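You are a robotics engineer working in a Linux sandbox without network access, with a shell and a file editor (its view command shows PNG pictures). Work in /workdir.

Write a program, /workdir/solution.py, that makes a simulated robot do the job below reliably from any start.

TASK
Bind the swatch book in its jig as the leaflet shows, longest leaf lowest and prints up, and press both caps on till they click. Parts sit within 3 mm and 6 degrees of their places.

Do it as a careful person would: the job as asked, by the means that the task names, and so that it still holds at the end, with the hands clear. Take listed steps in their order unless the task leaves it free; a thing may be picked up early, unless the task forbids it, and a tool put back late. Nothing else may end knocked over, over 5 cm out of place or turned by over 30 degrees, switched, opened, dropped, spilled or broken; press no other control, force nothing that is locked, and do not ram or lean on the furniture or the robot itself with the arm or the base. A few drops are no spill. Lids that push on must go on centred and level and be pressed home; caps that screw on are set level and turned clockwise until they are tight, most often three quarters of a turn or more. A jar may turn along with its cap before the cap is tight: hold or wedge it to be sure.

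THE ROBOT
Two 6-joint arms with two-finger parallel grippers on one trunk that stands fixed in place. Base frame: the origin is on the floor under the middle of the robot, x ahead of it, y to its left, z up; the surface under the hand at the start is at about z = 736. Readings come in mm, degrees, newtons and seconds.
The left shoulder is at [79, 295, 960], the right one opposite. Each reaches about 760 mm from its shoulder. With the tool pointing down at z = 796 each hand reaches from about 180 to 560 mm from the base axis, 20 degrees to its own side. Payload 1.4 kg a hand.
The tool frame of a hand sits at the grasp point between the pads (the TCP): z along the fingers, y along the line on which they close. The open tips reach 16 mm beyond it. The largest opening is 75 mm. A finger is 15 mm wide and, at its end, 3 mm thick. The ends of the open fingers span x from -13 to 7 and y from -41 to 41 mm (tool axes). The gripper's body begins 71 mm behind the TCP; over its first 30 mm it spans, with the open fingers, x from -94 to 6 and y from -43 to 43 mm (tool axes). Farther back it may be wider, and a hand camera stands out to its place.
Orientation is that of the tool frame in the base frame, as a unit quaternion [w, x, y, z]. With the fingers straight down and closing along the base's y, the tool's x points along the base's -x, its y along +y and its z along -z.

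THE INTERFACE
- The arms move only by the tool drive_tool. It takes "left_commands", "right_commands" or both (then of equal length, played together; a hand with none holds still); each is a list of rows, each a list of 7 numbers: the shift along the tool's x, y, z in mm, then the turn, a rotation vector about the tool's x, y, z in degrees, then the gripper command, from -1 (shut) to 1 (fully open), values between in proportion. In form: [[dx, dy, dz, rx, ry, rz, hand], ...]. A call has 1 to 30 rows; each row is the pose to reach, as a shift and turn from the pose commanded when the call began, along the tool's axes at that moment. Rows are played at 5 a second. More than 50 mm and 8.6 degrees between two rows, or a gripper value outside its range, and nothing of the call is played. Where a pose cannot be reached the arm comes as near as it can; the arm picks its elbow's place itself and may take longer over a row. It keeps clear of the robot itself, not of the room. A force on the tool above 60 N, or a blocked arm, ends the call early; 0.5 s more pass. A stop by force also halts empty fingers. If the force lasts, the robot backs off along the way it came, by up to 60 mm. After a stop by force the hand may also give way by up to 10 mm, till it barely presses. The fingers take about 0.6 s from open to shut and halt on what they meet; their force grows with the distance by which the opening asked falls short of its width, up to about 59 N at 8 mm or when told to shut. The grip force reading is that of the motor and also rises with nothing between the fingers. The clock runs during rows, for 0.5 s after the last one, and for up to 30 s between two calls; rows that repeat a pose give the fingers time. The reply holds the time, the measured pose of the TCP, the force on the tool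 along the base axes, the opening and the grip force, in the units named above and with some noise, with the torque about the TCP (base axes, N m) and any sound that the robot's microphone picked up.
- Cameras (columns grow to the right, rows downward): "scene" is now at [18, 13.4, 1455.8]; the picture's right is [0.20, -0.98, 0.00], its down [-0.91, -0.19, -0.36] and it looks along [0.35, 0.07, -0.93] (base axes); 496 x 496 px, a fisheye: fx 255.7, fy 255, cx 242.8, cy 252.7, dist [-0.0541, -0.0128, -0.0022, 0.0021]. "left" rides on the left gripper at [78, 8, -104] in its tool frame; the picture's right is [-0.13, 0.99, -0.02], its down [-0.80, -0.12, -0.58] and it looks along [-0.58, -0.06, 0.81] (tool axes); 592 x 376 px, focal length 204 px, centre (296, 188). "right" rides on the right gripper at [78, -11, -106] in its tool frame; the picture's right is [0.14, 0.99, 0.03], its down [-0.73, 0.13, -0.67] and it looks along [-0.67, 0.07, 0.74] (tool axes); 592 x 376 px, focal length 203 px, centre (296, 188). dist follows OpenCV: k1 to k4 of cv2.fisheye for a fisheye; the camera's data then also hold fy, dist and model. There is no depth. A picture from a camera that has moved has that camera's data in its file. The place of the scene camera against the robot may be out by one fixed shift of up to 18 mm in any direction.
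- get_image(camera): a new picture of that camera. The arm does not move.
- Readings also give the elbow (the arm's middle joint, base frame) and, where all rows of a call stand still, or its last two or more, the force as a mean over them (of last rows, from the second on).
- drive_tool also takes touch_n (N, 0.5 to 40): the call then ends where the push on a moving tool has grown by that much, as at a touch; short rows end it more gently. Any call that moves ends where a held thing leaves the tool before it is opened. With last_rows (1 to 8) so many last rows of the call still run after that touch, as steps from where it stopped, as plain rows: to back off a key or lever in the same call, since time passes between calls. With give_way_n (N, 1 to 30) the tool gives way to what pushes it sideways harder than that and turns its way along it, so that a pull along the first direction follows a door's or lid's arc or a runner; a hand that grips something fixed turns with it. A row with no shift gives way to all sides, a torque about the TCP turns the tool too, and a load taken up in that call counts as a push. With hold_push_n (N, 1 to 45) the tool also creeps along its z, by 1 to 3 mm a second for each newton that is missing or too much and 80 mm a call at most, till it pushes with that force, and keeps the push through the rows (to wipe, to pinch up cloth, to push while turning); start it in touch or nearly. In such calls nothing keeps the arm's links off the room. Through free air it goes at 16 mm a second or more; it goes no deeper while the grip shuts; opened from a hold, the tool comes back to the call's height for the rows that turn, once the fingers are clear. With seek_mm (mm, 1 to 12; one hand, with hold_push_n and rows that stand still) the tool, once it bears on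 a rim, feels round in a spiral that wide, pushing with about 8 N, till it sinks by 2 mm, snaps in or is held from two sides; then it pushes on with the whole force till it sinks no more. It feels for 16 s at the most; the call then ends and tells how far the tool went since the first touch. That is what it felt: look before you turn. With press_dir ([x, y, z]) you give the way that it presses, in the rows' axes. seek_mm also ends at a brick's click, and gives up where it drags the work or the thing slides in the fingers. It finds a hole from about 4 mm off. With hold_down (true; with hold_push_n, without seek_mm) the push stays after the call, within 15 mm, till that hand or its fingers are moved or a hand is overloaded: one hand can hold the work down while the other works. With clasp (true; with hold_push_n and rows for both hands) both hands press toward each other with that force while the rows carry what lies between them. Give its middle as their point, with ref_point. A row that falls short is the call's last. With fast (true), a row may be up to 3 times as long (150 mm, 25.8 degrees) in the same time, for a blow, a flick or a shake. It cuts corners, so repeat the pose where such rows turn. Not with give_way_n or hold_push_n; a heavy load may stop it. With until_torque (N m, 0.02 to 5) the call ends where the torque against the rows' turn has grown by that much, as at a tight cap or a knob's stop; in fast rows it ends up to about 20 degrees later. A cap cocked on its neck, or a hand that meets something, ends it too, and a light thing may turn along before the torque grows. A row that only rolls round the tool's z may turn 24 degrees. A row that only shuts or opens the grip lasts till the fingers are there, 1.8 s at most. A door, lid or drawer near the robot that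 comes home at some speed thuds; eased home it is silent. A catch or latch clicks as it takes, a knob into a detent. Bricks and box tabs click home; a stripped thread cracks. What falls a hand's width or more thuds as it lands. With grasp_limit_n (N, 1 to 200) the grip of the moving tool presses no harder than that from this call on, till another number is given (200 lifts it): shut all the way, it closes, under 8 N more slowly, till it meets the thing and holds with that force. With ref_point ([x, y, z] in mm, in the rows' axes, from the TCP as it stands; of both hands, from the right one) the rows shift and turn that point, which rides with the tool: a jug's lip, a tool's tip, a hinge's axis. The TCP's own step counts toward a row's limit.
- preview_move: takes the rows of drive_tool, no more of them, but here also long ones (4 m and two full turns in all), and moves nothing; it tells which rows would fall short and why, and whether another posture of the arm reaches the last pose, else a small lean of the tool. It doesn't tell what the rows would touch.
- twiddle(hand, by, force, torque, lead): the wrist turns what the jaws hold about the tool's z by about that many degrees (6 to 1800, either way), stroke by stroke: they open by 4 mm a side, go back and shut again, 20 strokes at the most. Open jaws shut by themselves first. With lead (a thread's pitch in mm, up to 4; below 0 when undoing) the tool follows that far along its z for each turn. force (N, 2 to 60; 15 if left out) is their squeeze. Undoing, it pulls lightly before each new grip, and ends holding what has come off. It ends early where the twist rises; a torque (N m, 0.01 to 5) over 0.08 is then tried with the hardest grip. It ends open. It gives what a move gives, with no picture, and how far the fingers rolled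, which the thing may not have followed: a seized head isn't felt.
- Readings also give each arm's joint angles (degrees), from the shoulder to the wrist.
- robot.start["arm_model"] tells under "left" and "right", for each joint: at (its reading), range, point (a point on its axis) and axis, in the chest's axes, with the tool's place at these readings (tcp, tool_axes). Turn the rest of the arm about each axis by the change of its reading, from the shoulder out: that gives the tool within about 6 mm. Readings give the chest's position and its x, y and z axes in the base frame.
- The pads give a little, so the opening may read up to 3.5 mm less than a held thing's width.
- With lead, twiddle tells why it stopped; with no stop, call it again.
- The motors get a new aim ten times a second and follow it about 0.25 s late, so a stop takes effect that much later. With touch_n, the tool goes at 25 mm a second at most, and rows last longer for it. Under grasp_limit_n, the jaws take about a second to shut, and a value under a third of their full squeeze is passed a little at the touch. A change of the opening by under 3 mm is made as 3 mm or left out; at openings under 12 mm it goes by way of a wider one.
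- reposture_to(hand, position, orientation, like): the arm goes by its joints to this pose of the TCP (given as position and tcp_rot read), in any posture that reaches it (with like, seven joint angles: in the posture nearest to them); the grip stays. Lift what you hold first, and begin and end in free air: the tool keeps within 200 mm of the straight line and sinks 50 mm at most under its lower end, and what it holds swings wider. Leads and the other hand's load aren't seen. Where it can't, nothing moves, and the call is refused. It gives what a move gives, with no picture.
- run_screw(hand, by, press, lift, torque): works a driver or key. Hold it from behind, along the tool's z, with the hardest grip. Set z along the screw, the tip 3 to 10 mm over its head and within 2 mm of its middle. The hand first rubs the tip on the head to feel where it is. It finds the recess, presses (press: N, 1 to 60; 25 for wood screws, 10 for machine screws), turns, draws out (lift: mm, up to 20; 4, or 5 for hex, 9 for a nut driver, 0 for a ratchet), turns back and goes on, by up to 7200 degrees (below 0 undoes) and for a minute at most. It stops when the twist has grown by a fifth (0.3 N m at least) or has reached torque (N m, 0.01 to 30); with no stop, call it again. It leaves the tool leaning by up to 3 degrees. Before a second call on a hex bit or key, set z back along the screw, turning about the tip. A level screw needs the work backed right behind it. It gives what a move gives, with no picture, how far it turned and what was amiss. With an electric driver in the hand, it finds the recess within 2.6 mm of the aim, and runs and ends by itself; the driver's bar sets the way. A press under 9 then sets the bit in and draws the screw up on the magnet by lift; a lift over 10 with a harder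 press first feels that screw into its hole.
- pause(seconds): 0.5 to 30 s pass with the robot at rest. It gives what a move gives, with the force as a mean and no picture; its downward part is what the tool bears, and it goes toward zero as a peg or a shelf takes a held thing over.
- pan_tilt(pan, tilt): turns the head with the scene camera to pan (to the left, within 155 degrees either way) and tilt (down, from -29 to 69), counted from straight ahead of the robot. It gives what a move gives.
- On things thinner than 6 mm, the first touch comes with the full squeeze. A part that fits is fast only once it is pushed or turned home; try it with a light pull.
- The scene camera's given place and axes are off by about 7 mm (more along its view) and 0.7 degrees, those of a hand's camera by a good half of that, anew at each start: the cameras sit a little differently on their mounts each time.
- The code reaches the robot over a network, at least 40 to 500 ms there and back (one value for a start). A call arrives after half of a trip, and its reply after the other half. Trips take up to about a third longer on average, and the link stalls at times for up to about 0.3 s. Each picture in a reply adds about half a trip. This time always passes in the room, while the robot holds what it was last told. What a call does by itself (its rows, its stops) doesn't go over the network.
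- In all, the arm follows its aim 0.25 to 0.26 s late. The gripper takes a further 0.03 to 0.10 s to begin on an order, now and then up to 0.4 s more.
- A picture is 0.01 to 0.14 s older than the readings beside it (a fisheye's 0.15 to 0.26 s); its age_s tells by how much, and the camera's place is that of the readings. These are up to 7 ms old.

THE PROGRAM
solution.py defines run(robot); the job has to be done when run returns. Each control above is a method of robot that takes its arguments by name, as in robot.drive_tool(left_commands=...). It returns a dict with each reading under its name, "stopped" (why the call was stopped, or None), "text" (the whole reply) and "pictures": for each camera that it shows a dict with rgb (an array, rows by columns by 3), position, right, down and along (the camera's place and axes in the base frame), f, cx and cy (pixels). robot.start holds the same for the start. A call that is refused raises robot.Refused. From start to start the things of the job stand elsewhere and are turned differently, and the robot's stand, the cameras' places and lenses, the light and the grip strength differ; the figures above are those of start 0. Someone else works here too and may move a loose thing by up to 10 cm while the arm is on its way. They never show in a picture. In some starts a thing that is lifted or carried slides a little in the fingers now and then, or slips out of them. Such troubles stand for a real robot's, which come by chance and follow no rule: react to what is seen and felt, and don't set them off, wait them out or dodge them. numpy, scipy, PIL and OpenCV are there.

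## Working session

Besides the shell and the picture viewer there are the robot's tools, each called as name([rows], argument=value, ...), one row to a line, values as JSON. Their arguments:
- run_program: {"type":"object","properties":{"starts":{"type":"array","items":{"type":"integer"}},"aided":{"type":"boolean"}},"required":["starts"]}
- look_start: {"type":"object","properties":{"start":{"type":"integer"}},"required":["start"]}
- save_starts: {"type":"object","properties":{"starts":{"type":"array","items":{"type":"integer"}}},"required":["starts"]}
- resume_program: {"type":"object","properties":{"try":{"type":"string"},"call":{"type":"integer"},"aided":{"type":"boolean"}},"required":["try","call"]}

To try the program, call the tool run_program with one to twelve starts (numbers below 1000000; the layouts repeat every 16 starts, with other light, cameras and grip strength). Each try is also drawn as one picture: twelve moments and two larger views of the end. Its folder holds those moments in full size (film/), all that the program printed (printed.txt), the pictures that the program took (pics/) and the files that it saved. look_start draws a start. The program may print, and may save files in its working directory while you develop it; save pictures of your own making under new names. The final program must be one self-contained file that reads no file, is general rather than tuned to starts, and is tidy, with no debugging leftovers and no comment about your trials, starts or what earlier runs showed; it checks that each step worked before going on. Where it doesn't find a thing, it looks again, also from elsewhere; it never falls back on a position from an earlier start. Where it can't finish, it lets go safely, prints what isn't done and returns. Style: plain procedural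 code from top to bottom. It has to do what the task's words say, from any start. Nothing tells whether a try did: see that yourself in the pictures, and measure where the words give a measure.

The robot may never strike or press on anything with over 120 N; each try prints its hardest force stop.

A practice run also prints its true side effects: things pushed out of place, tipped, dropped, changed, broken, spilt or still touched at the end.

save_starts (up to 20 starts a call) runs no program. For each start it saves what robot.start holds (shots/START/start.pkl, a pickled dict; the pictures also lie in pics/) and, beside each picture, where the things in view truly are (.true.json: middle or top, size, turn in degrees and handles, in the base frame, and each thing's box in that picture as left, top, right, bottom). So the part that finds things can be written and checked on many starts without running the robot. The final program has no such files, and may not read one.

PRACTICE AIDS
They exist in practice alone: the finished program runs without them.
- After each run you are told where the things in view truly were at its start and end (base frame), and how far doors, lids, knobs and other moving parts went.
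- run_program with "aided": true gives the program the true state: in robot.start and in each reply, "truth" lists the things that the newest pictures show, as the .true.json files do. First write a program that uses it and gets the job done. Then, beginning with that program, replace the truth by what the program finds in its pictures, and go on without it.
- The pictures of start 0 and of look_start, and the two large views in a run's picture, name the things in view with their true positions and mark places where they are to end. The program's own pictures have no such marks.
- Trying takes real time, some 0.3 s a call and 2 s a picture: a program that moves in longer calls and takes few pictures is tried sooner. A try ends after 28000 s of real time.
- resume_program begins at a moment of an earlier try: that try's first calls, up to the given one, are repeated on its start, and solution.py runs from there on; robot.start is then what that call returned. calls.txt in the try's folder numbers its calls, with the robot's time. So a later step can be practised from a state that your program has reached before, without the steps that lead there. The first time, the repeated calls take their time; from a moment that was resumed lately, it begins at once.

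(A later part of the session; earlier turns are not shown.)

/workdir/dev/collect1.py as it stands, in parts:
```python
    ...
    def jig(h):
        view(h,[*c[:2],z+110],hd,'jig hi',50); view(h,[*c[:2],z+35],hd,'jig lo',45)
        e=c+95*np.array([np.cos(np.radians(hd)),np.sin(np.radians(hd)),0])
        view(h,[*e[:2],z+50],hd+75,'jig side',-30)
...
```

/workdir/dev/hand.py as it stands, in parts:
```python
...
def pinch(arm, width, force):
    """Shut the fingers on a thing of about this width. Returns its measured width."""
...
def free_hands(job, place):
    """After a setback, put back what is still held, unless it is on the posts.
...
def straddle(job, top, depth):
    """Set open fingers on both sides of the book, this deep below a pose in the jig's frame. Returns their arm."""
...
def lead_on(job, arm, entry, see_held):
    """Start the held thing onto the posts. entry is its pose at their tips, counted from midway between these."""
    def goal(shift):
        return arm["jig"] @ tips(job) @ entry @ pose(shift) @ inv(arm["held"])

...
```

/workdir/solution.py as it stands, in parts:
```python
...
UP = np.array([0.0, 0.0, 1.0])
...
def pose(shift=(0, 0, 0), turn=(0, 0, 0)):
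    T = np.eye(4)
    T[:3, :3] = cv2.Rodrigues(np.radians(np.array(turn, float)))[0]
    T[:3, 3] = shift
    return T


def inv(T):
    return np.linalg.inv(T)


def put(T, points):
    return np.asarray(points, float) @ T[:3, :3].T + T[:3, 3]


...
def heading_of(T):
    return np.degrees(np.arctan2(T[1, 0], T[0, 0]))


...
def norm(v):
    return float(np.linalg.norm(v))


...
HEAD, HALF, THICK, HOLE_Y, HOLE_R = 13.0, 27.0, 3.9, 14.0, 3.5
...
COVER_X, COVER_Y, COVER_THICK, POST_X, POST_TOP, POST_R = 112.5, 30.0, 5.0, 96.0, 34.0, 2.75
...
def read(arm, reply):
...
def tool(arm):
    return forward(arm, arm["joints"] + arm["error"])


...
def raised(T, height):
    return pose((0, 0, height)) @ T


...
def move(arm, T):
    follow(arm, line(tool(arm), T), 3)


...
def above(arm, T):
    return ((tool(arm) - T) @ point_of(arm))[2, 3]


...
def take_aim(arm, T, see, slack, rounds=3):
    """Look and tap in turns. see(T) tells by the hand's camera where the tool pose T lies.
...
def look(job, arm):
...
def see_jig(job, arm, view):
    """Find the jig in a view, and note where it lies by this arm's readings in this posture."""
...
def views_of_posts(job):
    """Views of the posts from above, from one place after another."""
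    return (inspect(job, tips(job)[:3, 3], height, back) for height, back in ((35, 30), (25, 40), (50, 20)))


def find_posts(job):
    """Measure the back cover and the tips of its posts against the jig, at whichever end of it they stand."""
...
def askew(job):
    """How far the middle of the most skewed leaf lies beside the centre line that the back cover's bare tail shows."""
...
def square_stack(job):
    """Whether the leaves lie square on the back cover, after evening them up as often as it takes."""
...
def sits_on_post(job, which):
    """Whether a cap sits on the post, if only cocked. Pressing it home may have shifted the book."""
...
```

```bash
cd /workdir && sed -n 1560,2000p solution.py
```

```text
    set_size(job, np.median(job["widths"]) / (2 * HALF))


def take_leaf(job, arm, name, place, view, grip):
    """Pick a leaf up by its long edges. Distances in pictures go by the set's size, which a first grip gauges.

    Where the fingers may meet the rails of a rest they go straight down, so as not to drag it."""
    job["tried"].append(place @ grip)
    floor, extra, slack, aside, plumb = BITE + heel(grip), 0.5, 1.5, 0, 0
    if lies_low(job, place):
        grip, floor, extra, aside = raised(grip, floor), 0.5, 2.5, sidestep(job, view, place, grip)[1]
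    elif on_book(job, place @ grip):
        grip, floor, slack = raised(grip, floor + 0.6), 0, 0.6
    else:
        plumb = floor + 2 * HALF * abs(grip[2, 1])
    aim = pose((0, aside, 0)) @ grip
    see = leaf_tracker(job, arm, name, aim)
    grip_to(arm, 2 * HALF * job["size"] + 14 + plumb)
    go(job, arm, raised(place @ aim, 45))
    T = see(place @ aim)
    if not job["widths"]:
        close_in(arm, raised(T, -2), leaf_tracker(job, arm, name, raised(aim, -2)), 2.3, floor + 5)
        gauge(job, arm)
        let_go(arm, 15)
        T = see(T)
    close_in(arm, T, see, slack, floor, extra, plumb)
    gauge(job, arm)
    lift(arm, inv(grip))
    see_held_leaf(job, arm, name)


def see_held_leaf(job, arm, name):
    """A view in which the held leaf is measured anew and then masked out."""
    view = look(job, arm)
    place = see_leaf(job, view, name, tool(arm) @ arm["held"], 0.5, held=True)
    arm["held"] = inv(tool(arm)) @ place
    hide(view["clear"], pixels(view, put(inv(view["pose"]) @ place, outline_of(job, name, THICK / 2))), 4)
    return view


def thread_leaf(job, arm, name, tilt):
    """Lower the held leaf over the posts, square it, and let go of it with the fingers just clear of the stack."""
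    def see(_):
        see_jig(job, arm, see_held_leaf(job, arm, name))
        T = arm["jig"] @ goal @ inv(arm["held"])
        return raised(T, above(arm, T))

    lead_on(job, arm, pose((0, 0, THICK + abs(tilt) / 8 - 0.5), (tilt, 0, 0)), lambda: see_held_leaf(job, arm, name))
    below = max(0, -put(inv(arm["held"]), TIP_CORNERS)[:, 2].min() - THICK)
    height = min(seat(job, name)[2, 3] + 2.5 + below + abs(tilt) / 2, tips(job)[2, 3] - 3)
    goal = pose((*job["home"][:2], height), (0, 0, job["home"][2])) @ pose(turn=(tilt, 0, 0))
    move(arm, arm["jig"] @ goal @ inv(arm["held"]))
    take_aim(arm, None, see, 1.2, 2)
    let_go(arm)


def is_bound(job, name):
    """Whether the leaf lies flat on the stack with its holes round the posts."""
    for view in views_of_posts(job):
        seen, quality = leaf_near(view, name, job["size"], view["jig"] @ seat(job, name))
        off = inv(view["jig"] @ seat(job, name)) @ seen
        if quality > 0.6 and norm(off[:2, 3]) < 13 and abs(off[2, 3]) < 7 and norm(turn_of(off)) < 5:
            job["leaves"] += 1
            shift_book(job, *(inv(view["jig"]) @ seen)[:2, 3])
            see_tips(job, view, 3)
            return True
    return False


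def bind_leaf(job, name):
    """Step by step: push a leaf clear or pass it on as needed, lower it over the posts, and see that it is there."""
    job.update(tried=[], searched=[], jostled=False)
    place, fumbles = None, 0
    for _ in range(20):
        try:
            place = free_hands(job, place)
            find_book(job)
            place, view = find_leaf(job, name, place)
            if norm((place - job["jig"] @ seat(job, name))[:2, 3]) < 10 and is_bound(job, name):
                return
            plan = plan_leaf(job, name, place, view) if fumbles < 2 else None
            fumbles = 0 if plan is None else fumbles + 1
            if plan is None:
                place = push_leaf(job, name, place, view)
                continue
            arm, grip, tilt, spot = plan
            take_leaf(job, arm, name, place, view, grip)
            fumbles = 0
            if spot is not None:
                put_down(job, arm, spot)
                place = spot
                continue
            thread_leaf(job, arm, name, tilt)
            place = job["jig"] @ seat(job, name)
            if is_bound(job, name):
                return
        except Setback as setback:
            print(f"{name}: {setback}")
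    raise Setback(f"the {name} could not be bound")


def askew(job):
    """How far the middle of the most skewed leaf lies beside the centre line that the back cover's bare tail shows."""
    view, size = inspect(job, put(job["book"], (-140, 0, 20)), 55, 35), job["size"]
    cover = view["jig"] @ raised(job["book"], 0.7 * COVER_THICK)
    skew = find_skew(view, cover, soft(view, "dark") - view["wood"], 202.5 * size, 207 * size, size * COVER_Y, 8)
    job["book"] = job["book"] @ pose(turn=UP * skew)
    offsets = []
    for name, (length, colour) in list(LEAVES.items())[:3]:
        tail = size * (length - HEAD)
        skew = find_skew(view, view["jig"] @ seat(job, name), soft(view, colour), tail - 30, tail - 2, size * HALF, 4.5)
        offsets.append(abs(np.radians(skew) * middle_of(job, name)[0]))
    return max(offsets)


def pinch_stack(job):
    """Even up the long leaves by pinching them together just above the back cover."""
    arm = straddle(job, seat(job, "spotted leaf") @ pose((-112 * job["size"], 0, 0)), 2.6 * THICK * job["size"])
    grip_to(arm, 0, grasp_limit_n=15)
    let_go(arm, 18)


def square_stack(job):
    """Whether the leaves lie square on the back cover, after evening them up as often as it takes."""
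    job["tried"] = []
    for tolerance in 1.6, 1.8, 2.0, 2.3, 2.6, 2.8:
        try:
            free_hands(job, None)
            if askew(job) < tolerance:
                return True
            pinch_stack(job)
        except Setback as setback:
            print(f"squaring the leaves: {setback}")
    return False


# ---------------------------------------------------------------- the caps

CAP_GRIP = 6.0  # the fingertips' height above a cap's mouth
CAP_SLIDE = 7.0  # a cap slides this far onto its post before it has to be pressed


def post(job, which):
    """A post's tip, in the jig's frame."""
    return tips(job) @ pose(job["size"] * PAIR[which])


def cap_seat(job, which):
    """Where a cap sits on a post, in the jig's frame."""
    return raised(post(job, which), -job["size"] * CAP_SLIDE)


def by_first_cap(job, T, margin):
    return 0 not in job["bare"] and norm((T - job["jig"] @ post(job, 0))[:2, 3]) < margin


def hide_cap(view, T, body):
    hide(view["clear"], pixels(view, put(T, silhouette(T, body)[:, 0])))


def cap_guesses(job, last):
    if last is not None:
        yield last
    found = match(survey(job), CAP_BOXES, job["table"] + 8, (FRONT, 820), (-580, 580), [0], 2, 10)
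    found = cheapest((doubt(job, T[:3, 3], 700) + 0.3 * by_first_cap(job, T, 40) - score, T)
                     for score, T in found if score > 0.25)[:5]
    yield from (T for _, T in found)


def find_cap(job, last):
    """Pose of a loose cap, and the view that shows it. Notes the cap's tumble."""
    for guess in cap_guesses(job, last):
        arm = nearest_arm(job, guess[:3, 3])
        view = look_down(job, arm, guess[:3, 3], 180 + bearing(arm, guess[:3, 3]), 70, 10, 5)
        if by_first_cap(job, guess, 70):
            arm["jig"] = job["jig"]
            hide_cap(view, see_jig(job, arm, view)["jig"] @ cap_seat(job, 0), cap_body(job["size"], 0))
        place, job["tumble"], quality = spot_cap(view, job["size"], (*guess[:2, 3], job["table"]), 40)
        if quality > 0.7 and not by_first_cap(job, place, 10):
            return levelled(place), view
        job["searched"].append(guess[:3, 3])
    raise Setback("not found")


def cap_holds(arm, point, pitch):
    """The tool poses in reach that hold a cap standing at a point."""
    poses = [tool_at(point + CAP_GRIP * UP, heading, pitch) for heading in range(0, 360, 10)]
    return [T for T in poses if works_at(arm, T, 4)]


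def obstruction(job, view, T):
    """The cost of what stands in the way of a grip on a cap. A slant can bring the camera down low, too."""
    under_camera = occupied(job, view, T @ pose(TIP * UP), range(15, 170, 5), range(-30, 31, 10))
    return crowding(job, view, T, CAP_R) + under_camera * max(0, -T[2, 0] - 0.3)


def cap_spots(job):
    return bare_spots(job, oblong(-2 * CAP_R, 2 * CAP_R, 2 * CAP_R), [0])[:20]


def awkwardness(job, T, pitch):
    """The cost of setting a cap with the tool at T. The fingers' sloping backs must not come down on the first cap."""
    turn = heading_of(inv(job["jig"]) @ T)
    return abs(pitch - 15) / 5 + abs(turn - 60) / 90 + pitch * (0 not in job["bare"] and abs(turn + 90) < 70)


def plan_cap(job, which, place, view):
    """(arm, tool pose at the cap, tool pose where it is taken, whether that is the post or a spot for a new grip)."""
    tip, picks, binding = (job["jig"] @ post(job, which))[:3, 3], [], []
    for arm, pitch in itertools.product(job["arms"], range(-35, 31, 5)):
        holds = cheapest((obstruction(job, view, T) + strain(arm, T) / 2 + abs(joints_for(arm, T)[0][5]) / 100
                          + shunned(job, T), arm, pitch, T) for T in cap_holds(arm, place[:3, 3], pitch))
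        picks += first(1, (hold for hold in holds if strain(arm, hold[3]) < 7 and unhindered(arm, hold[3])))
        binding += cheapest((awkwardness(job, T, pitch) + strain(arm, T), arm, pitch, T)
                            for T in cap_holds(arm, tip, pitch) if pitch >= 0)[:1]
    ways = [(cost + more, arm, T, goal, True) for cost, arm, pitch, T in picks for more, other, same, goal in binding
            if other is arm and same == pitch]
    for best, binder, binding_pitch, _ in cheapest(binding)[:1]:
        if not picks or ways and cheapest(ways)[0][0] < best + 5:
            break
        for extra, spot in cap_spots(job):
            onward = sorted(strain(binder, T) for T in cap_holds(binder, spot[:3, 3], binding_pitch))[3:4]
            ways += [(best + 4 + cost + extra + more + abs(pitch - 5) / 5 + norm(turn_of(inv(T) @ goal)) / 90,
                      arm, T, goal, False)
                     for more in onward for cost, arm, pitch, T in picks for goal in cap_holds(arm, spot[:3, 3], pitch)]
    return next((way[1:] for way in cheapest(ways) if unhindered(way[1], way[3])), None)


def see_cap(job, view, guess, spread, reach=0):
    guess = onto_spots(view, inv(view["pose"]) @ guess, -soft(view, "purple"), [8 * UP], (4, 14), (reach, reach))[0]
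    seen, quality = fit_cap(view, cap_body(job["size"], job["tumble"]), guess, spread, (9, 5, 3))
    if quality < 0.12:
        raise Setback("not where it was expected")
    return view["pose"] @ seen


def see_held_cap(job, arm):
    """A view in which the held cap is measured anew and then masked out."""
    view = look(job, arm)
    place = see_cap(job, view, tool(arm) @ arm["held"], (3, 1, 0.2, 0.5, 2, 0.01))
    arm["held"] = inv(tool(arm)) @ place
    hide_cap(view, inv(view["pose"]) @ place, cap_body(job["size"], job["tumble"]))
    return view


def cap_tracker(job, arm, place, T):
    """A function that tells by the hand's camera where the tool pose T lies, which goes with the cap at place."""
    def see(target):
        reach = max(14, 0.6 * above(arm, target))
        cap = see_cap(job, look(job, arm), target @ inv(T) @ place, (6, 6, 3, 0.01, 0.01, 0.01), reach)
        return pose((cap - place)[:3, 3]) @ T

    return see


def draw_in(job, place):
    """Draw a cap that is too far out nearer, with the shut fingers hooked behind it or at least laid on its top.

    Returns its new place."""
    arm = nearest_arm(job, place[:3, 3])
    heading = bearing(arm, place[:3, 3])
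    outward = put(pose(turn=(0, 0, heading)), (1, 0, 0))
    hooks = [(lean, 18, 10) for lean in range(30, 61, 5)] + [(65, beyond, 1) for beyond in range(18, -1, -2)]
    for lean, beyond, margin in hooks:
        point = place[:3, 3] + beyond * outward + (beyond / 3 - 3) * UP
        T = leaned(arm, tool_at(point, heading + 85) @ pose((4, 0, 0)), point, lean)
        if reaches(arm, T, margin) and reaches(arm, pose(-60 * outward) @ T):
            shove(job, arm, T, cap_tracker(job, arm, place, T), -55 * outward)
            return pose(-50 * outward) @ place
    raise Setback("out of reach")


def take_cap(job, arm, place, T):
    see = cap_tracker(job, arm, place, T)
    grip_to(arm, 2 * CAP_R * job["size"] + 16)
    job["tried"].append(T)
    go(job, arm, raised(T, 35))
    cap = pose((close_in(arm, see(T), see, 2.3, 0) @ inv(T) @ place)[:3, 3], (0, 0, heading_of(T)))
    pinch(arm, 2 * CAP_R * job["size"], 30)
    lift(arm, inv(tool(arm)) @ cap)
    see_held_cap(job, arm)


def right_cap(job, place, view):
    """Tip a cap that has fallen over by most of a quarter turn: set down, it falls the rest. Returns its new place.

    If the hand can't get at it at the slant that this takes, the cap only goes to a better spot."""
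    choices = []
    for turn, pitch in itertools.product(range(0, 360, 10), range(-35, 36, 10)):
        toward_dome = np.cos(np.radians(turn)) if job["tumble"] == 90 else -np.sign(pitch)
        grip, tips_it = tool_at(CAP_GRIP * UP, turn, pitch), -pitch * toward_dome > 20
        cost = (35 - abs(pitch)) / 3 if tips_it else 12 + abs(pitch) / 5
        if abs(toward_dome) > 0.9:
            cost += 80 * (1 - abs(toward_dome)) + obstruction(job, view, place @ grip)
            choices.append((cost, grip, -35 * np.sign(pitch) if tips_it else pitch))
    arm, grip, pitch = best_reach(job, choices, place)
    goals = cheapest((cost + strain(arm, T) + obstruction(job, view, T) + norm(turn_of(inv(place @ grip) @ T)) / 90, T)
                     for cost, spot in cap_spots(job) for T in cap_holds(arm, spot[:3, 3], pitch))
    goal = next((T for _, T in goals if unhindered(arm, T)), place @ grip)
    take_cap(job, arm, place, place @ grip)
    spot = goal @ arm["held"]
    put_down(job, arm, raised(spot, job["table"] - put(spot, cap_body(job["size"], job["tumble"]))[:, 2].min()))
    return pose(put(goal, TIP * UP))


def gauge_cap(job, arm, stand):
    """Stand the held cap on the book for a moment, which tells its distance from the camera better than its size."""
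    arm["jig"] = job["jig"]
    go(job, arm, raised(arm["jig"] @ stand @ inv(arm["held"]), 25))
    see_jig(job, arm, see_held_cap(job, arm))
    move(arm, raised(arm["jig"] @ stand @ inv(arm["held"]), -8))
    normal, place = (see_jig(job, arm, see_held_cap(job, arm))["jig"] @ stand)[:3, 2:].T
    cap = inv(arm["mount"]) @ arm["held"]
    cap[:3, 3] *= (normal @ place) / (normal @ cap[:3, 3])
    arm["held"] = arm["mount"] @ cap
    move(arm, raised(tool(arm), 25))


def set_cap(job, arm, which, goal):
    turn = UP * (heading_of(goal) - heading_of(job["jig"] @ tips(job)))
    gauge_cap(job, arm, seat(job, "title cover") @ pose((-32, 0, 0), turn))
    lead_on(job, arm, pose(job["size"] * PAIR[which] - 0.5 * UP, turn), lambda: see_held_cap(job, arm))
    let_go(arm, 7)


def clicked(job):
    return job["heard"][-1:] in (["click"], ["snap"])


def sits_on_post(job, which):
    """Whether a cap sits on the post, if only cocked. Pressing it home may have shifted the book."""
    caps, reach = job["size"] * (PAIR[:which + 1] - PAIR[which] + 8 * UP), 25 * clicked(job)
    for view in views_of_posts(job):
        due, purple = view["jig"] @ cap_seat(job, which), soft(view, "purple")
        guess = onto_spots(view, due, -purple, caps, (4, 14), (reach, reach))[0]
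        seen, quality = fit_cap(view, cap_body(job["size"], 0), guess, (4, 4, 2, 0.5, 0.5, 0.01), (12, 6, 3))
        if quality > 0.6 and norm((seen - guess)[:3, 3]) < 8:
            shift_book(job, *(job["book"] + inv(view["jig"]) @ (seen - due))[:2, 3])
            return True
    return sample(purple, pixels(view, put(due, [ring(0, 0, CAP_SLIDE, 3)]))).mean() > 0.7


def bear_down(arm, start, force):
    """Bear straight down with the fingertips: each joint is commanded as far from start as its torque takes."""
    J = slopes(arm, arm["joints"] + arm["error"], point_of(arm))
    play(arm, np.linspace(arm["aim"], start + np.degrees(np.degrees(-J[2]) * force / STIFFNESS), 4)[1:], 2)


def press_cap(job, which):
    """Press on top of the cap that sits on a post with the shut fingertips, harder and harder till it clicks."""
    top = job["size"] * CAP_TOP * UP
    choices = [(abs(roll) / 2 + abs(turn - 60) / 60, tool_at(top, turn, 0, roll) @ pose((1.5, 0, 0)))
               for turn, roll in itertools.product(range(-180, 180, 10), range(-20, 21, 5))]
    arm, touch = best_reach(job, choices, job["jig"] @ cap_seat(job, which))
    grip_to(arm, 0)
    visit_jig(job, arm, raised(job["jig"] @ cap_seat(job, which) @ touch, 25))
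    place = levelled(arm["jig"] @ cap_seat(job, which))
    see = cap_tracker(job, arm, place, place @ touch)
    T = line_up(arm, place @ touch, see, HOVER, 0.7)
    dip(arm, T, 1)
    start = arm["joints"]
    try:
        for force in 8, 14, 20, 26, 32, 38, 48, 58, 70:
            bear_down(arm, start, force)
            if clicked(job) or arm["force"][2] > 52:
                break
        bear_down(arm, start, 0)
    finally:
        move(arm, raised(tool(arm), 40))


def cap_post(job, which):
    """Step by step: right a cap, draw it in or pass it on as needed, set it on the post, press it, and see it there."""
    job.update(tried=[], searched=[], jostled=False)
    job["heard"].clear()
    place = None
    for _ in range(18):
        try:
            place, target = free_hands(job, place), job["jig"] @ post(job, which)
            if place is not None and norm((place - target)[:2, 3]) < 30 and sits_on_post(job, which):
                if clicked(job):
                    job["bare"].remove(which)
                    return
                press_cap(job, which)
                continue
            find_book(job)
            place, view = find_cap(job, place)
            plan = plan_cap(job, which, place, view)
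            if plan is None or job["tumble"]:
                place = draw_in(job, place) if plan is None else right_cap(job, place, view)
                continue
            arm, T, goal, binds = plan
            take_cap(job, arm, place, T)
            if binds:
                place = target
                set_cap(job, arm, which, goal)
            else:
                place = pose(put(goal, (0, 0, TIP)) - CAP_GRIP * UP, (0, 0, heading_of(goal)))
                put_down(job, arm, place)
        except Setback as setback:
            print(f"cap: {setback}")
    raise Setback("a cap could not be pressed on")


# ---------------------------------------------------------------- the job


def stand_clear(job):
    """Let go of whatever is held and take both hands away."""
    for _ in range(3):
        try:
            free_hands(job, None)
            for arm in job["arms"]:
                park(job, arm)
            return
        except (Setback, job["robot"].Refused) as trouble:
            print(f"while standing clear: {trouble}")


def run(robot):
    job = {"robot": robot, "table": 740.0, "head_error": np.eye(4), "leaflet": None, "widths": [], "heard": [],
           "tried": [], "searched": [], "leaves": 0, "bare": [0, 1], "tumble": 0, "jostled": False}
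    job["arms"] = [new_arm(robot, hand, job["heard"]) for hand in HANDS]
    try:
        calibrate(job, find_jig(job))
        find_posts(job)
        centre_cover(job)
        for name in LEAVES:
            bind_leaf(job, name)
        square_stack(job)
        for which in 0, 1:
            cap_post(job, which)
        print("The book is bound, and both caps have clicked.")
        if not square_stack(job):
            print("Not done: the leaves do not lie square.")
    except Exception as trouble:  # whatever it was, the hands still have to let go
        undone = list(LEAVES)[job["leaves"]:] + ["a cap"] * len(job["bare"])
        print(f"Stopped: {trouble}. Not in place: {', '.join(undone)}.")
    stand_clear(job)
```

View /workdir/runs/090_start6011/film.png

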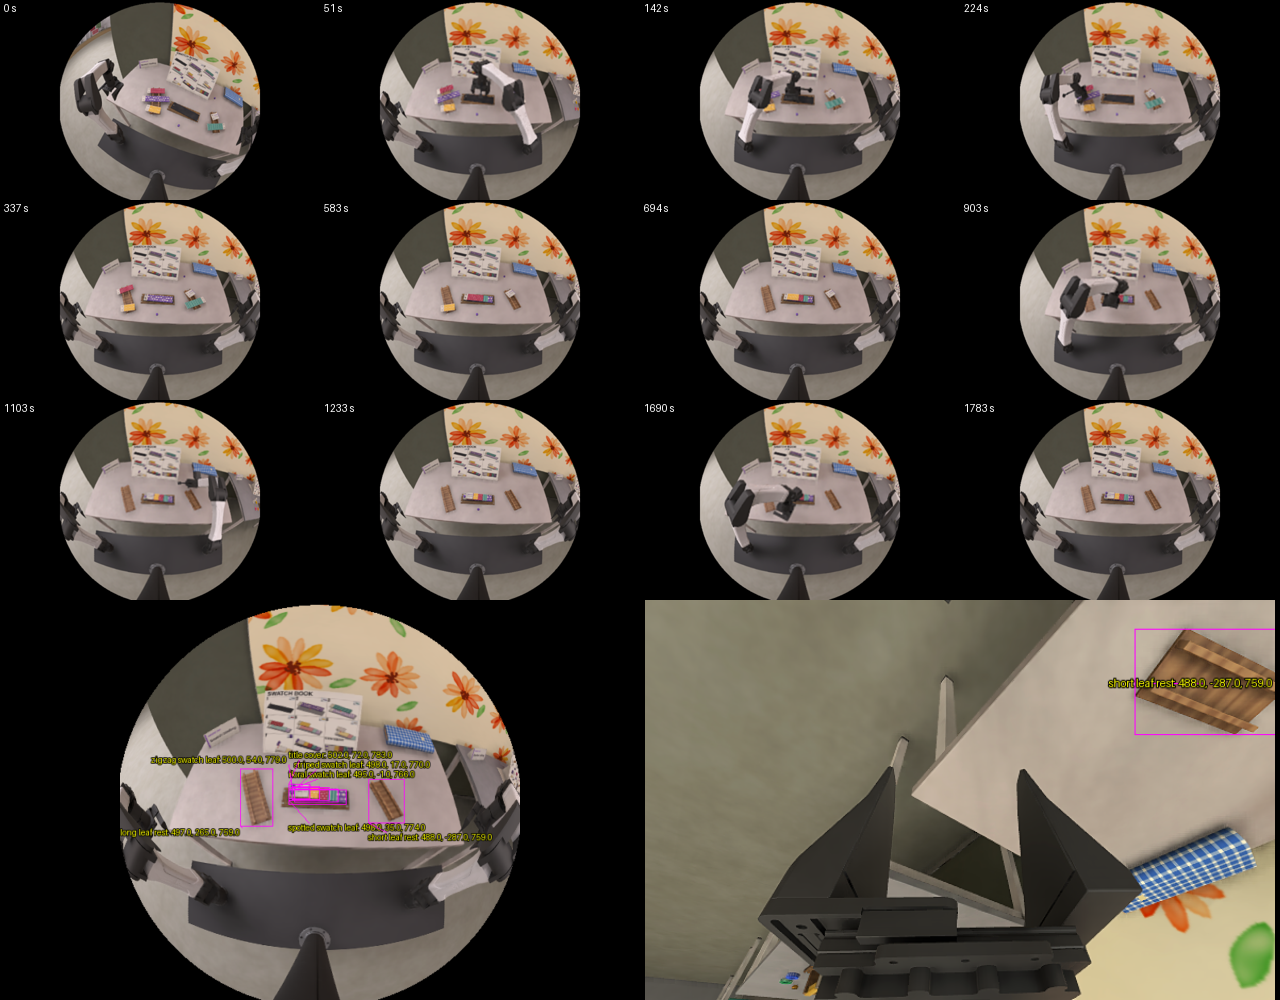

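```bash
cd /workdir && cat dev/dbg.py | cut -c1-200 | head -70; cat dev/job.py; cat build.sh final.sh; grep -n -A20 '^def centre_cover' dev/hand.py; grep -n -B1 -A14 '^def sits_on_post' dev/caps.py | grep '#D'; ls *.sh
```

```text
import pickle
np.set_printoptions(precision=2, suppress=True, linewidth=170)
LOG=[]; TAPS=[]; TRUTH={}; SPY=[]
def say(*a):
    t=' '.join('%.3g'%x if isinstance(x,(float,np.floating)) and abs(x)<100 else str(np.round(x,1) if isinstance(x,(float,np.floating)) else x) for x in a); print('#%d'%SPY[0].n,t)
    if LOG: LOG[-1].setdefault('said',[]).append(t)
def six(D): return np.r_[D[:3,3],turn_of(D)].round(1)
class Spy:
    def __init__(s,robot): s.r=robot; s.start=robot.start; s.Refused=robot.Refused; s.n=0; s.note(robot.start); SPY.append(s)
    def note(s,r):
        for t in r.get('truth',[]): TRUTH[t['name'].replace(' swatch','') if t['name']!='post cap' else ('cap',*t['centre'][:2])]=t
    def __getattr__(s,k):
        def f(**kw):
            r=getattr(s.r,k)(**kw); s.n+=1; s.note(r); s.last=r
            ex=[l for l in r['text'].split('\n') if not l.startswith(('time','left_','right_','chest','head pan','left joints allow','right joints allow','stops so far'))]
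            if ex and (k not in('get_image','preview_move') or 'heard' in r['text']): say('REPLY',ex)
            return r
        return f
def shrink(v):
    return {k:(cv2.imencode('.png',x)[1] if k=='rgb' and x.ndim==3 else x) for k,x in v.items() if k not in('colour','clear','wood','tinted')}
def keep(v):
    LOG.append(v)
    if len(LOG)>20: LOG[-20]=shrink(LOG[-20])
_look=look; _survey=survey; JOB=[]
def look(job,arm):
    v=_look(job,arm); v.update(hand=arm['hand'],mount=arm['mount'],width=arm['width'],table=job['table'],n=SPY[0].n,truth=SPY[0].last.get('truth')); keep(v); return v
def survey(job):
    JOB[:]=[job]; v=_survey(job); v.update(hand='scene',table=job['table'],n=SPY[0].n,truth=SPY[0].last.get('truth')); keep(v); return v
CKPT={}
def checkpoint(job,key):
    j={k:v for k,v in job.items() if k!='robot'}; j['arms']=[{k:({x:y for x,y in v.items() if x!='rgb'} if k=='lens' else v) for k,v in a.items() if k!='robot'} for a in job['arms']]
    CKPT[key]=pickle.dumps(j); say('CHECKPOINT',key)
_run=run
def run(robot):
    try: _run(Spy(robot))
    except Exception:
        import traceback; print(traceback.format_exc()[-900:])
    finally:
        job={k:v for k,v in JOB[0].items() if k not in('robot','scene')}; job['arms']=[{k:v for k,v in a.items() if k!='robot'} for a in job['arms']]
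        log=[shrink(v) for v in LOG]
        pickle.dump(dict(log=log,truth=TRUTH,job=job,ckpt=CKPT,taps=TAPS),open('log.pkl','wb')); print(' '*3000)
# ---------------------------------------------------------------- the job


def stand_clear(job):
    """Let go of whatever is held and take both hands away."""
    for _ in range(3):
        try:
            free_hands(job, None)
            for arm in job["arms"]:
                park(job, arm)
            return
        except (Setback, job["robot"].Refused) as trouble:
            print(f"while standing clear: {trouble}")


def run(robot):
    job = {"robot": robot, "table": 740.0, "head_error": np.eye(4), "leaflet": None, "widths": [], "heard": [],
           "tried": [], "searched": [], "leaves": 0, "bare": [0, 1], "tumble": 0, "jostled": False}
    job["arms"] = [new_arm(robot, hand, job["heard"]) for hand in HANDS]
    try:
        calibrate(job, find_jig(job))
        find_posts(job)
        centre_cover(job)
        for name in LEAVES:
            checkpoint(job, name)  #D
            bind_leaf(job, name)
        checkpoint(job, "square")  #D
        square_stack(job)
        for which in 0, 1:
            checkpoint(job, which)  #D
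            cap_post(job, which)
        print("The book is bound, and both caps have clicked.")
        if not square_stack(job):
            print("Not done: the leaves do not lie square.")
        next(views_of_posts(job))  #D
    except Exception as trouble:  # whatever it was, the hands still have to let go
        undone = list(LEAVES)[job["leaves"]:] + ["a cap"] * len(job["bare"])
        print(f"Stopped: {trouble}. Not in place: {', '.join(undone)}.")
    stand_clear(job)
    survey(job)  #D
#!/bin/bash
cd /workdir/dev; python3 - "$@" <<'P'
import sys
open('/workdir/solution.py','w').write('\n\n\n'.join(open(f+'.py').read().strip('\n') for f in ['kin','vis','things','move']+sys.argv[1:])+'\n')
P
python3 -m py_compile /workdir/solution.py
#!/bin/bash
cd /workdir; ./build.sh setup hand leaves caps job; sed -i '/#D$/d' solution.py; python3 -m py_compile solution.py; python3 dev/lint.py; awk 'length>120' solution.py
190:def centre_cover(job):
191-    """Slide a back cover that juts out over the jig's rim back toward the middle, where the fences still bear it."""
192-    for _ in range(3):
193-        middle = pose((-job["size"] * POST_X, 0, job["size"] * COVER_THICK))
194-        (x, y, z), due = job["book"][:3, 3], job["size"] * POST_X
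195-        if x < due + 6 and abs(y) < 8.5:
196-            return
197-        goal = pose((min(x, due + 2), np.clip(y, -3, 3), z), UP * np.clip(heading_of(job["book"]), -1, 1))
198-        try:
199-            arm = straddle(job, job["book"] @ middle, 6.5)
200-            pinch(arm, 2 * COVER_Y * job["size"], 15)
201-            move(arm, raised(arm["jig"] @ goal @ inv(arm["jig"] @ job["book"]) @ tool(arm), 3))
202-        except Setback as setback:
203-            say('SETBACK', setback)  #D
204-            print(f"back cover: {setback}")
205-        free_hands(job, None)
206-        find_posts(job)
207-
208-
209-def lead_on(job, arm, entry, see_held):
210-    """Start the held thing onto the posts. entry is its pose at their tips, counted from midway between these."""
211-        view["cap"] = seen, job["size"]  #D
212-        say('on post', quality, six(inv(due) @ seen))  #D
build.sh
final.sh
p.sh
r5018.sh
resume.sh
upto.sh
```

```bash
cd /workdir && python3 -c "
import cv2,glob,numpy as np
f=sorted(glob.glob('runs/090_start6011/pics/*_left.png')+glob.glob('runs/090_start6011/pics/*_right.png'))
g=sorted(glob.glob('runs/090_start7035/pics/*_left.png')+glob.glob('runs/090_start7035/pics/*_right.png'))
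ims=[cv2.imread(x) for x in (f[3],f[10],f[-1],g[-1])]
cv2.imwrite('pics/a.png',np.vstack([np.hstack(ims[:2]),np.hstack(ims[2:])]))
"; cat resume.sh upto.sh | cut -c1-220
```

```text
#!/bin/bash
# resume.sh RUN KEY : debug build that goes on from a checkpoint of that run
cd /workdir/dev; python3 - "$@" <<'P'
import sys,pickle,base64,re
run,key=sys.argv[1:3]; D=pickle.load(open(f'/workdir/runs/{run}/log.pkl','rb')); key=[k for k in D['ckpt'] if str(k).startswith(key)][0]
s=open('job.py').read()
a=s.index('        calibrate(job'); b=s.index('        for name in LEAVES')
s=s[:a]+f'''        import base64; old=pickle.loads(base64.b64decode({base64.b64encode(D['ckpt'][key])!r}))
        for arm,o in zip(job["arms"],old.pop("arms")): o.pop("heard",0); o.pop("lens"); arm.update(o)
        old.pop("heard",0); job.update(old); JOB[:]=[job]
'''+('''        for arm in job["arms"]: read(arm,robot.start); arm.update(aim=arm["joints"],adrift=True,opening=max(20,arm["width"]),parked=False)
''' if len(sys.argv)>3 else '')+s[b:]
s=s.replace('for name in LEAVES:','for name in list(LEAVES)[job["leaves"]:]:').replace('for which in 0, 1:','for which in list(job["bare"]):')
s=s.replace('new_arm(robot, hand, job["heard"])','dict(robot=robot,hitches=[],heard=job["heard"])').replace('o.pop("lens"); ','')
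open('job_resume.py','w').write(s)
print(re.findall(r'#(\d+) CHECKPOINT %s'%key,open(f'/workdir/runs/{run}/printed.txt').read()))
P
cd ..; ./build.sh setup hand leaves caps job_resume dbg
#!/bin/bash
cd /workdir; ./build.sh setup hand leaves caps job dbg && python3 - "$1" <<'E'
import sys
s=open('/workdir/solution.py').read()
s=s.replace('''            bind_leaf(job, name)
''','''            bind_leaf(job, name)
            if name.startswith("%s"): raise Setback("enough")
'''%sys.argv[1])
open('/workdir/solution.py','w').write(s)
E
```

View /workdir/pics/a.png

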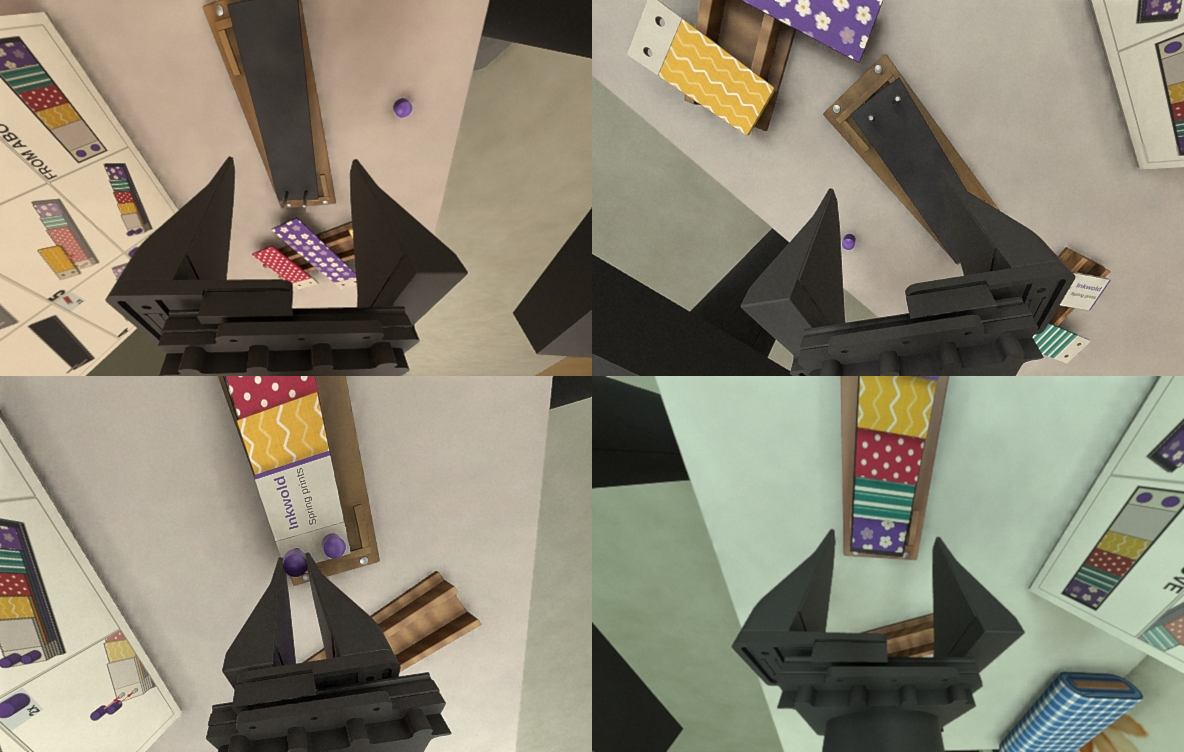

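```bash
cd /workdir && python3 - <<'E'
import re
p='dev/hand.py'; s=open(p).read()
a=s.index('def centre_cover(job):'); b=s.index('def lead_on(')
s=s[:a]+'''def slide_book(job, goal):
    """Pinch the back cover at its middle and slide it, with what is bound on it, to a pose in the jig's frame."""
    def see(_):
        see_jig(job, arm, look(job, arm))
        T = arm["jig"] @ goal @ grip
        return raised(T, above(arm, T))

    stack = job["size"] * THICK * job["leaves"]
    top = job["book"] @ pose((-job["size"] * POST_X, 0, job["size"] * COVER_THICK + stack))
    try:
        arm = straddle(job, top, stack + 6.5)
        pinch(arm, 2 * COVER_Y * job["size"], 15)
        grip = inv(arm["jig"] @ job["book"]) @ tool(arm)
        say('cover grip', six(grip))  #D
        move(arm, raised(see(None), 3))
        take_aim(arm, None, see, 0.8)
        job.update(book=goal.copy(), home=[*goal[:2, 3], heading_of(goal)])
    except Setback as setback:
        say('SETBACK', setback)  #D
        print(f"back cover: {setback}")
    free_hands(job, None)


def centre_cover(job):
    """Slide a back cover that juts out over the jig's rim back toward the middle, where the fences still bear it."""
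    for _ in range(3):
        (x, y, z), due, heading = job["book"][:3, 3], job["size"] * POST_X, heading_of(job["book"])
        if x < due + 6 and abs(y) < 8.5:
            return
        slide_book(job, pose((min(x, due + 2), np.clip(y, -3, 3), z), UP * np.clip(heading, -1, 1)))
        find_posts(job)


'''+s[b:]
open(p,'w').write(s)
p='dev/job.py'; s=open(p).read()
s=s.replace('''def stand_clear(job):''','''def put_book_back(job, place):
    """Whether the bound book lies where its back cover lay, after sliding it back as often as it takes."""
    job["tried"], marks = [], [(0, 0, 0), (-POST_X, 0, 0)]
    for tolerance in 3, 3, 3, 3.5, 4:
        try:
            askew(job)
            say('BOOK', six(inv(place) @ job["book"]), [TRUTH[k]['centre'] for k in ('floral leaf', 'title cover') if k in TRUTH])  #D
            if max(norm(gap[:2]) for gap in put(job["book"], marks) - put(place, marks)) < tolerance:
                return True
            slide_book(job, place)
            sits_on_post(job, 1)
        except Setback as setback:
            say('SETBACK', setback)  #D
            print(f"putting the book back: {setback}")
    return False


def stand_clear(job):''')
s=s.replace('''        centre_cover(job)
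''','''        centre_cover(job)
        place = job["book"].copy()
        say('BOOK place', six(place), job['size'], TRUTH.get('back cover', {}).get('centre'))  #D
''')
s=s.replace('''        if not square_stack(job):
''','''        if not put_book_back(job, place):
            print("Not done: the book lies off its place in the jig.")
        if not square_stack(job):
''')
open(p,'w').write(s)
E
./build.sh setup hand leaves caps job dbg && python3 - <<'E'
s=open('/workdir/solution.py').read()
s=s.replace('''        next(views_of_posts(job))  #D
''','''        for shift, turn in ([((-4, 9, 0), 2), ((5, -6, 0), -2)] if place[2, 3] else [((-5 * np.sign(place[0, 3] - job['size'] * POST_X), 0, 0), 0)]):
            say('BOOK displace', shift); job['tried'] = []
            slide_book(job, place @ pose(shift, UP * turn)); sits_on_post(job, 1)
            say('BOOK back', put_book_back(job, place), square_stack(job))
''')
open('/workdir/solution.py','w').write(s)
E
grep -n "BOOK" solution.py | cut -c1-100
```

```text
2047:            say('BOOK', six(inv(place) @ job["book"]), [TRUTH[k]['centre'] for k in ('floral le
2079:        say('BOOK place', six(place), job['size'], TRUTH.get('back cover', {}).get('centre'))  
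2094:            say('BOOK displace', shift); job['tried'] = []
2096:            say('BOOK back', put_book_back(job, place), square_stack(job))
```

run_program(starts=[6011,6015,6000,6004,6014,6007,6001,6008], aided=true)

```text
start 6011: the program ran to its end; ended at 2477 s after 1111 calls; force stops 0; side effects: none; picture: runs/091_start6011/film.png
truly, at the start (base frame, mm): floral swatch leaf middle [490.0, 263.0, 771.0], turned -67.0 degrees; striped swatch leaf middle [450.0, -300.0, 771.0], turned 111.0 degrees; spotted swatch leaf middle [572.0, 298.0, 771.0], turned -67.0 degrees; zigzag swatch leaf middle [394.0, 239.0, 771.0], turned -80.0 degrees; title cover middle [539.0, -267.0, 771.0], turned -56.0 degrees; post cap middle [351.0, 10.0, 756.0], turned -2.0 degrees; post cap middle [754.0, -247.0, 756.0], turned 69.0 degrees; short leaf rest middle [494.0, -284.0, 759.0], turned -69.0 degrees; long leaf rest middle [490.0, 263.0, 759.0], turned -67.0 degrees
truly, at the end (base frame, mm): floral swatch leaf middle [486.0, 4.0, 766.0], turned -97.0 degrees; striped swatch leaf middle [487.0, 22.0, 770.0], turned -98.0 degrees; spotted swatch leaf middle [490.0, 41.0, 774.0], turned -97.0 degrees; zigzag swatch leaf middle [493.0, 59.0, 779.0], turned -97.0 degrees; title cover middle [495.0, 77.0, 783.0], turned -97.0 degrees; post cap middle [483.0, 105.0, 793.0], turned -120.0 degrees; post cap middle [513.0, 101.0, 793.0], turned 147.0 degrees; short leaf rest middle [488.0, -287.0, 759.0], turned -69.0 degrees

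start 6015: the program ran to its end; ended at 2017 s after 1027 calls; force stops 0; side effects: none; picture: runs/091_start6015/film.png
truly, at the start (base frame, mm): floral swatch leaf middle [529.0, 156.0, 757.0], turned -70.0 degrees; striped swatch leaf middle [421.0, -377.0, 757.0], turned 73.0 degrees; spotted swatch leaf middle [613.0, 187.0, 757.0], turned -70.0 degrees; zigzag swatch leaf middle [444.0, 126.0, 757.0], turned -70.0 degrees; title cover middle [510.0, -408.0, 757.0], turned -108.0 degrees; post cap middle [598.0, -326.0, 741.0], turned -83.0 degrees; post cap middle [389.0, -105.0, 741.0], turned -170.0 degrees; back cover middle [531.0, -108.0, 762.0], turned -93.0 degrees; short leaf rest middle [465.0, -391.0, 744.0], turned -107.0 degrees; long leaf rest middle [529.0, 156.0, 744.0], turned -70.0 degrees
truly, at the end (base frame, mm): floral swatch leaf middle [539.0, -114.0, 751.0], turned -95.0 degrees; striped swatch leaf middle [541.0, -95.0, 755.0], turned -95.0 degrees; spotted swatch leaf middle [542.0, -76.0, 760.0], turned -95.0 degrees; zigzag swatch leaf middle [544.0, -58.0, 764.0], turned -95.0 degrees; title cover middle [545.0, -39.0, 768.0], turned -95.0 degrees; short leaf rest middle [465.0, -391.0, 744.0], turned -107.0 degrees

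start 6000: the program ran to its end; ended at 1546 s after 1185 calls; force stops 0; side effects: none; picture: runs/091_start6000/film.png
truly, at the start (base frame, mm): floral swatch leaf middle [366.0, 336.0, 757.0], turned -69.0 degrees; striped swatch leaf middle [312.0, -209.0, 758.0], turned 80.0 degrees; spotted swatch leaf middle [452.0, 369.0, 753.0], turned -70.0 degrees; zigzag swatch leaf middle [281.0, 303.0, 741.0], turned -69.0 degrees; title cover middle [419.0, -199.0, 758.0], turned 99.0 degrees; post cap middle [290.0, -21.0, 744.0], turned -54.0 degrees; post cap middle [566.0, -248.0, 744.0], turned 26.0 degrees; back cover middle [381.0, 73.0, 764.0], turned -93.0 degrees; short leaf rest middle [377.0, -206.0, 746.0], turned -83.0 degrees; long leaf rest middle [405.0, 380.0, 745.0], turned -20.0 degrees
truly, at the end (base frame, mm): floral swatch leaf middle [382.0, 77.0, 754.0], turned -94.0 degrees; striped swatch leaf middle [383.0, 96.0, 758.0], turned -94.0 degrees; spotted swatch leaf middle [385.0, 115.0, 762.0], turned -94.0 degrees; zigzag swatch leaf middle [386.0, 134.0, 766.0], turned -94.0 degrees; title cover middle [387.0, 153.0, 771.0], turned -94.0 degrees; long leaf rest middle [399.0, 380.0, 745.0], turned -19.0 degrees; short leaf rest middle [377.0, -206.0, 746.0], turned -83.0 degrees

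start 6004: the program ran to its end; ended at 1583 s after 701 calls; force stops 0; side effects: none; picture: runs/091_start6004/film.png
truly, at the start (base frame, mm): floral swatch leaf middle [495.0, 236.0, 767.0], turned -95.0 degrees; striped swatch leaf middle [393.0, -297.0, 768.0], turned 93.0 degrees; spotted swatch leaf middle [590.0, 228.0, 767.0], turned -95.0 degrees; zigzag swatch leaf middle [394.0, 226.0, 767.0], turned -91.0 degrees; title cover middle [482.0, -295.0, 768.0], turned -87.0 degrees; post cap middle [417.0, -444.0, 752.0], turned 65.0 degrees; post cap middle [551.0, -132.0, 752.0], turned -157.0 degrees; short leaf rest middle [439.0, -295.0, 755.0], turned -87.0 degrees; long leaf rest middle [495.0, 236.0, 755.0], turned -95.0 degrees
truly, at the end (base frame, mm): floral swatch leaf middle [490.0, -6.0, 762.0], turned -91.0 degrees; striped swatch leaf middle [490.0, 12.0, 765.0], turned -92.0 degrees; spotted swatch leaf middle [490.0, 30.0, 769.0], turned -92.0 degrees; zigzag swatch leaf middle [490.0, 48.0, 773.0], turned -92.0 degrees; title cover middle [490.0, 66.0, 777.0], turned -92.0 degrees; post cap middle [505.0, 91.0, 787.0], turned 112.0 degrees; post cap middle [476.0, 91.0, 785.0], turned 88.0 degrees; short leaf rest middle [439.0, -295.0, 755.0], turned -87.0 degrees; long leaf rest middle [495.0, 236.0, 755.0], turned -95.0 degrees

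start 6014: the program ran to its end; ended at 1995 s after 1016 calls; force stops 0; side effects: none; picture: runs/091_start6014/film.png
truly, at the start (base frame, mm): floral swatch leaf middle [455.0, 244.0, 760.0], turned -62.0 degrees; striped swatch leaf middle [386.0, -241.0, 760.0], turned 82.0 degrees; spotted swatch leaf middle [539.0, 289.0, 760.0], turned -62.0 degrees; zigzag swatch leaf middle [371.0, 199.0, 760.0], turned -62.0 degrees; title cover middle [471.0, -255.0, 760.0], turned -99.0 degrees; post cap middle [304.0, -202.0, 744.0], turned 29.0 degrees; post cap middle [412.0, 95.0, 744.0], turned -7.0 degrees; back cover middle [475.0, -11.0, 765.0], turned -93.0 degrees; short leaf rest middle [430.0, -247.0, 747.0], turned -98.0 degrees; long leaf rest middle [455.0, 244.0, 748.0], turned -62.0 degrees
truly, at the end (base frame, mm): floral swatch leaf middle [478.0, -5.0, 754.0], turned -92.0 degrees; striped swatch leaf middle [479.0, 14.0, 759.0], turned -92.0 degrees; spotted swatch leaf middle [479.0, 32.0, 763.0], turned -92.0 degrees; zigzag swatch leaf middle [479.0, 51.0, 767.0], turned -92.0 degrees; title cover middle [481.0, 69.0, 771.0], turned -92.0 degrees; post cap middle [467.0, 96.0, 782.0], turned -135.0 degrees; post cap middle [496.0, 94.0, 782.0], turned -147.0 degrees; long leaf rest middle [461.0, 249.0, 748.0], turned -62.0 degrees; short leaf rest middle [430.0, -247.0, 747.0], turned -98.0 degrees

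start 6007: the program ran to its end; ended at 1623 s after 742 calls; force stops 0; side effects: none; picture: runs/091_start6007/film.png
truly, at the start (base frame, mm): floral swatch leaf middle [390.0, 205.0, 753.0], turned -84.0 degrees; striped swatch leaf middle [365.0, -394.0, 754.0], turned 124.0 degrees; spotted swatch leaf middle [476.0, 214.0, 753.0], turned -84.0 degrees; zigzag swatch leaf middle [327.0, 161.0, 753.0], turned -75.0 degrees; title cover middle [451.0, -346.0, 754.0], turned 125.0 degrees; post cap middle [361.0, -201.0, 739.0], turned -78.0 degrees; post cap middle [610.0, -286.0, 739.0], turned 99.0 degrees; short leaf rest middle [414.0, -375.0, 742.0], turned -54.0 degrees; long leaf rest middle [408.0, 185.0, 741.0], turned -74.0 degrees; back cover middle [433.0, -65.0, 754.0], turned -87.0 degrees
truly, at the end (base frame, mm): floral swatch leaf middle [432.0, -60.0, 745.0], turned -86.0 degrees; striped swatch leaf middle [431.0, -44.0, 748.0], turned -86.0 degrees; spotted swatch leaf middle [430.0, -28.0, 752.0], turned -86.0 degrees; zigzag swatch leaf middle [429.0, -12.0, 756.0], turned -86.0 degrees; title cover middle [428.0, 5.0, 759.0], turned -86.0 degrees; post cap middle [413.0, 27.0, 769.0], turned -134.0 degrees; post cap middle [440.0, 28.0, 769.0], turned 147.0 degrees; short leaf rest middle [413.0, -375.0, 742.0], turned -54.0 degrees; long leaf rest middle [408.0, 185.0, 741.0], turned -74.0 degrees

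start 6001: the program ran to its end; ended at 1230 s after 576 calls; force stops 0; side effects: none; picture: runs/091_start6001/film.png
truly, at the start (base frame, mm): floral swatch leaf middle [445.0, 367.0, 772.0], turned -82.0 degrees; striped swatch leaf middle [531.0, -214.0, 771.0], turned 94.0 degrees; spotted swatch leaf middle [536.0, 379.0, 772.0], turned -82.0 degrees; zigzag swatch leaf middle [354.0, 354.0, 772.0], turned -82.0 degrees; title cover middle [616.0, -205.0, 771.0], turned 96.0 degrees; post cap middle [529.0, 51.0, 755.0], turned 79.0 degrees; post cap middle [348.0, -33.0, 755.0], turned -95.0 degrees; long leaf rest middle [445.0, 367.0, 759.0], turned -82.0 degrees; short leaf rest middle [574.0, -211.0, 759.0], turned -86.0 degrees
truly, at the end (base frame, mm): floral swatch leaf middle [464.0, 89.0, 761.0], turned -85.0 degrees; striped swatch leaf middle [463.0, 105.0, 765.0], turned -85.0 degrees; spotted swatch leaf middle [461.0, 122.0, 769.0], turned -85.0 degrees; zigzag swatch leaf middle [460.0, 139.0, 772.0], turned -85.0 degrees; title cover middle [459.0, 156.0, 776.0], turned -85.0 degrees; long leaf rest middle [447.0, 367.0, 759.0], turned -82.0 degrees

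start 6008: the program ran to its end; ended at 2046 s after 786 calls; force stops 1, the hardest at 60 N; side effects: none; picture: runs/091_start6008/film.png
truly, at the start (base frame, mm): floral swatch leaf middle [493.0, 255.0, 761.0], turned -102.0 degrees; striped swatch leaf middle [477.0, -331.0, 760.0], turned 72.0 degrees; spotted swatch leaf middle [577.0, 237.0, 761.0], turned -102.0 degrees; zigzag swatch leaf middle [409.0, 274.0, 761.0], turned -102.0 degrees; title cover middle [556.0, -381.0, 760.0], turned -131.0 degrees; post cap middle [582.0, -497.0, 745.0], turned -155.0 degrees; post cap middle [548.0, -194.0, 745.0], turned -3.0 degrees; long leaf rest middle [493.0, 255.0, 748.0], turned -102.0 degrees; back cover middle [471.0, -61.0, 760.0], turned -88.0 degrees; short leaf rest middle [519.0, -355.0, 748.0], turned -126.0 degrees
truly, at the end (base frame, mm): floral swatch leaf middle [471.0, -59.0, 751.0], turned -88.0 degrees; striped swatch leaf middle [470.0, -42.0, 755.0], turned -88.0 degrees; spotted swatch leaf middle [469.0, -24.0, 758.0], turned -88.0 degrees; zigzag swatch leaf middle [469.0, -8.0, 762.0], turned -88.0 degrees; title cover middle [468.0, 9.0, 766.0], turned -89.0 degrees; post cap middle [481.0, 33.0, 776.0], turned -100.0 degrees; post cap middle [454.0, 32.0, 776.0], turned -95.0 degrees; short leaf rest middle [513.0, -353.0, 748.0], turned -127.0 degrees; long leaf rest middle [493.0, 255.0, 748.0], turned -103.0 degrees
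```

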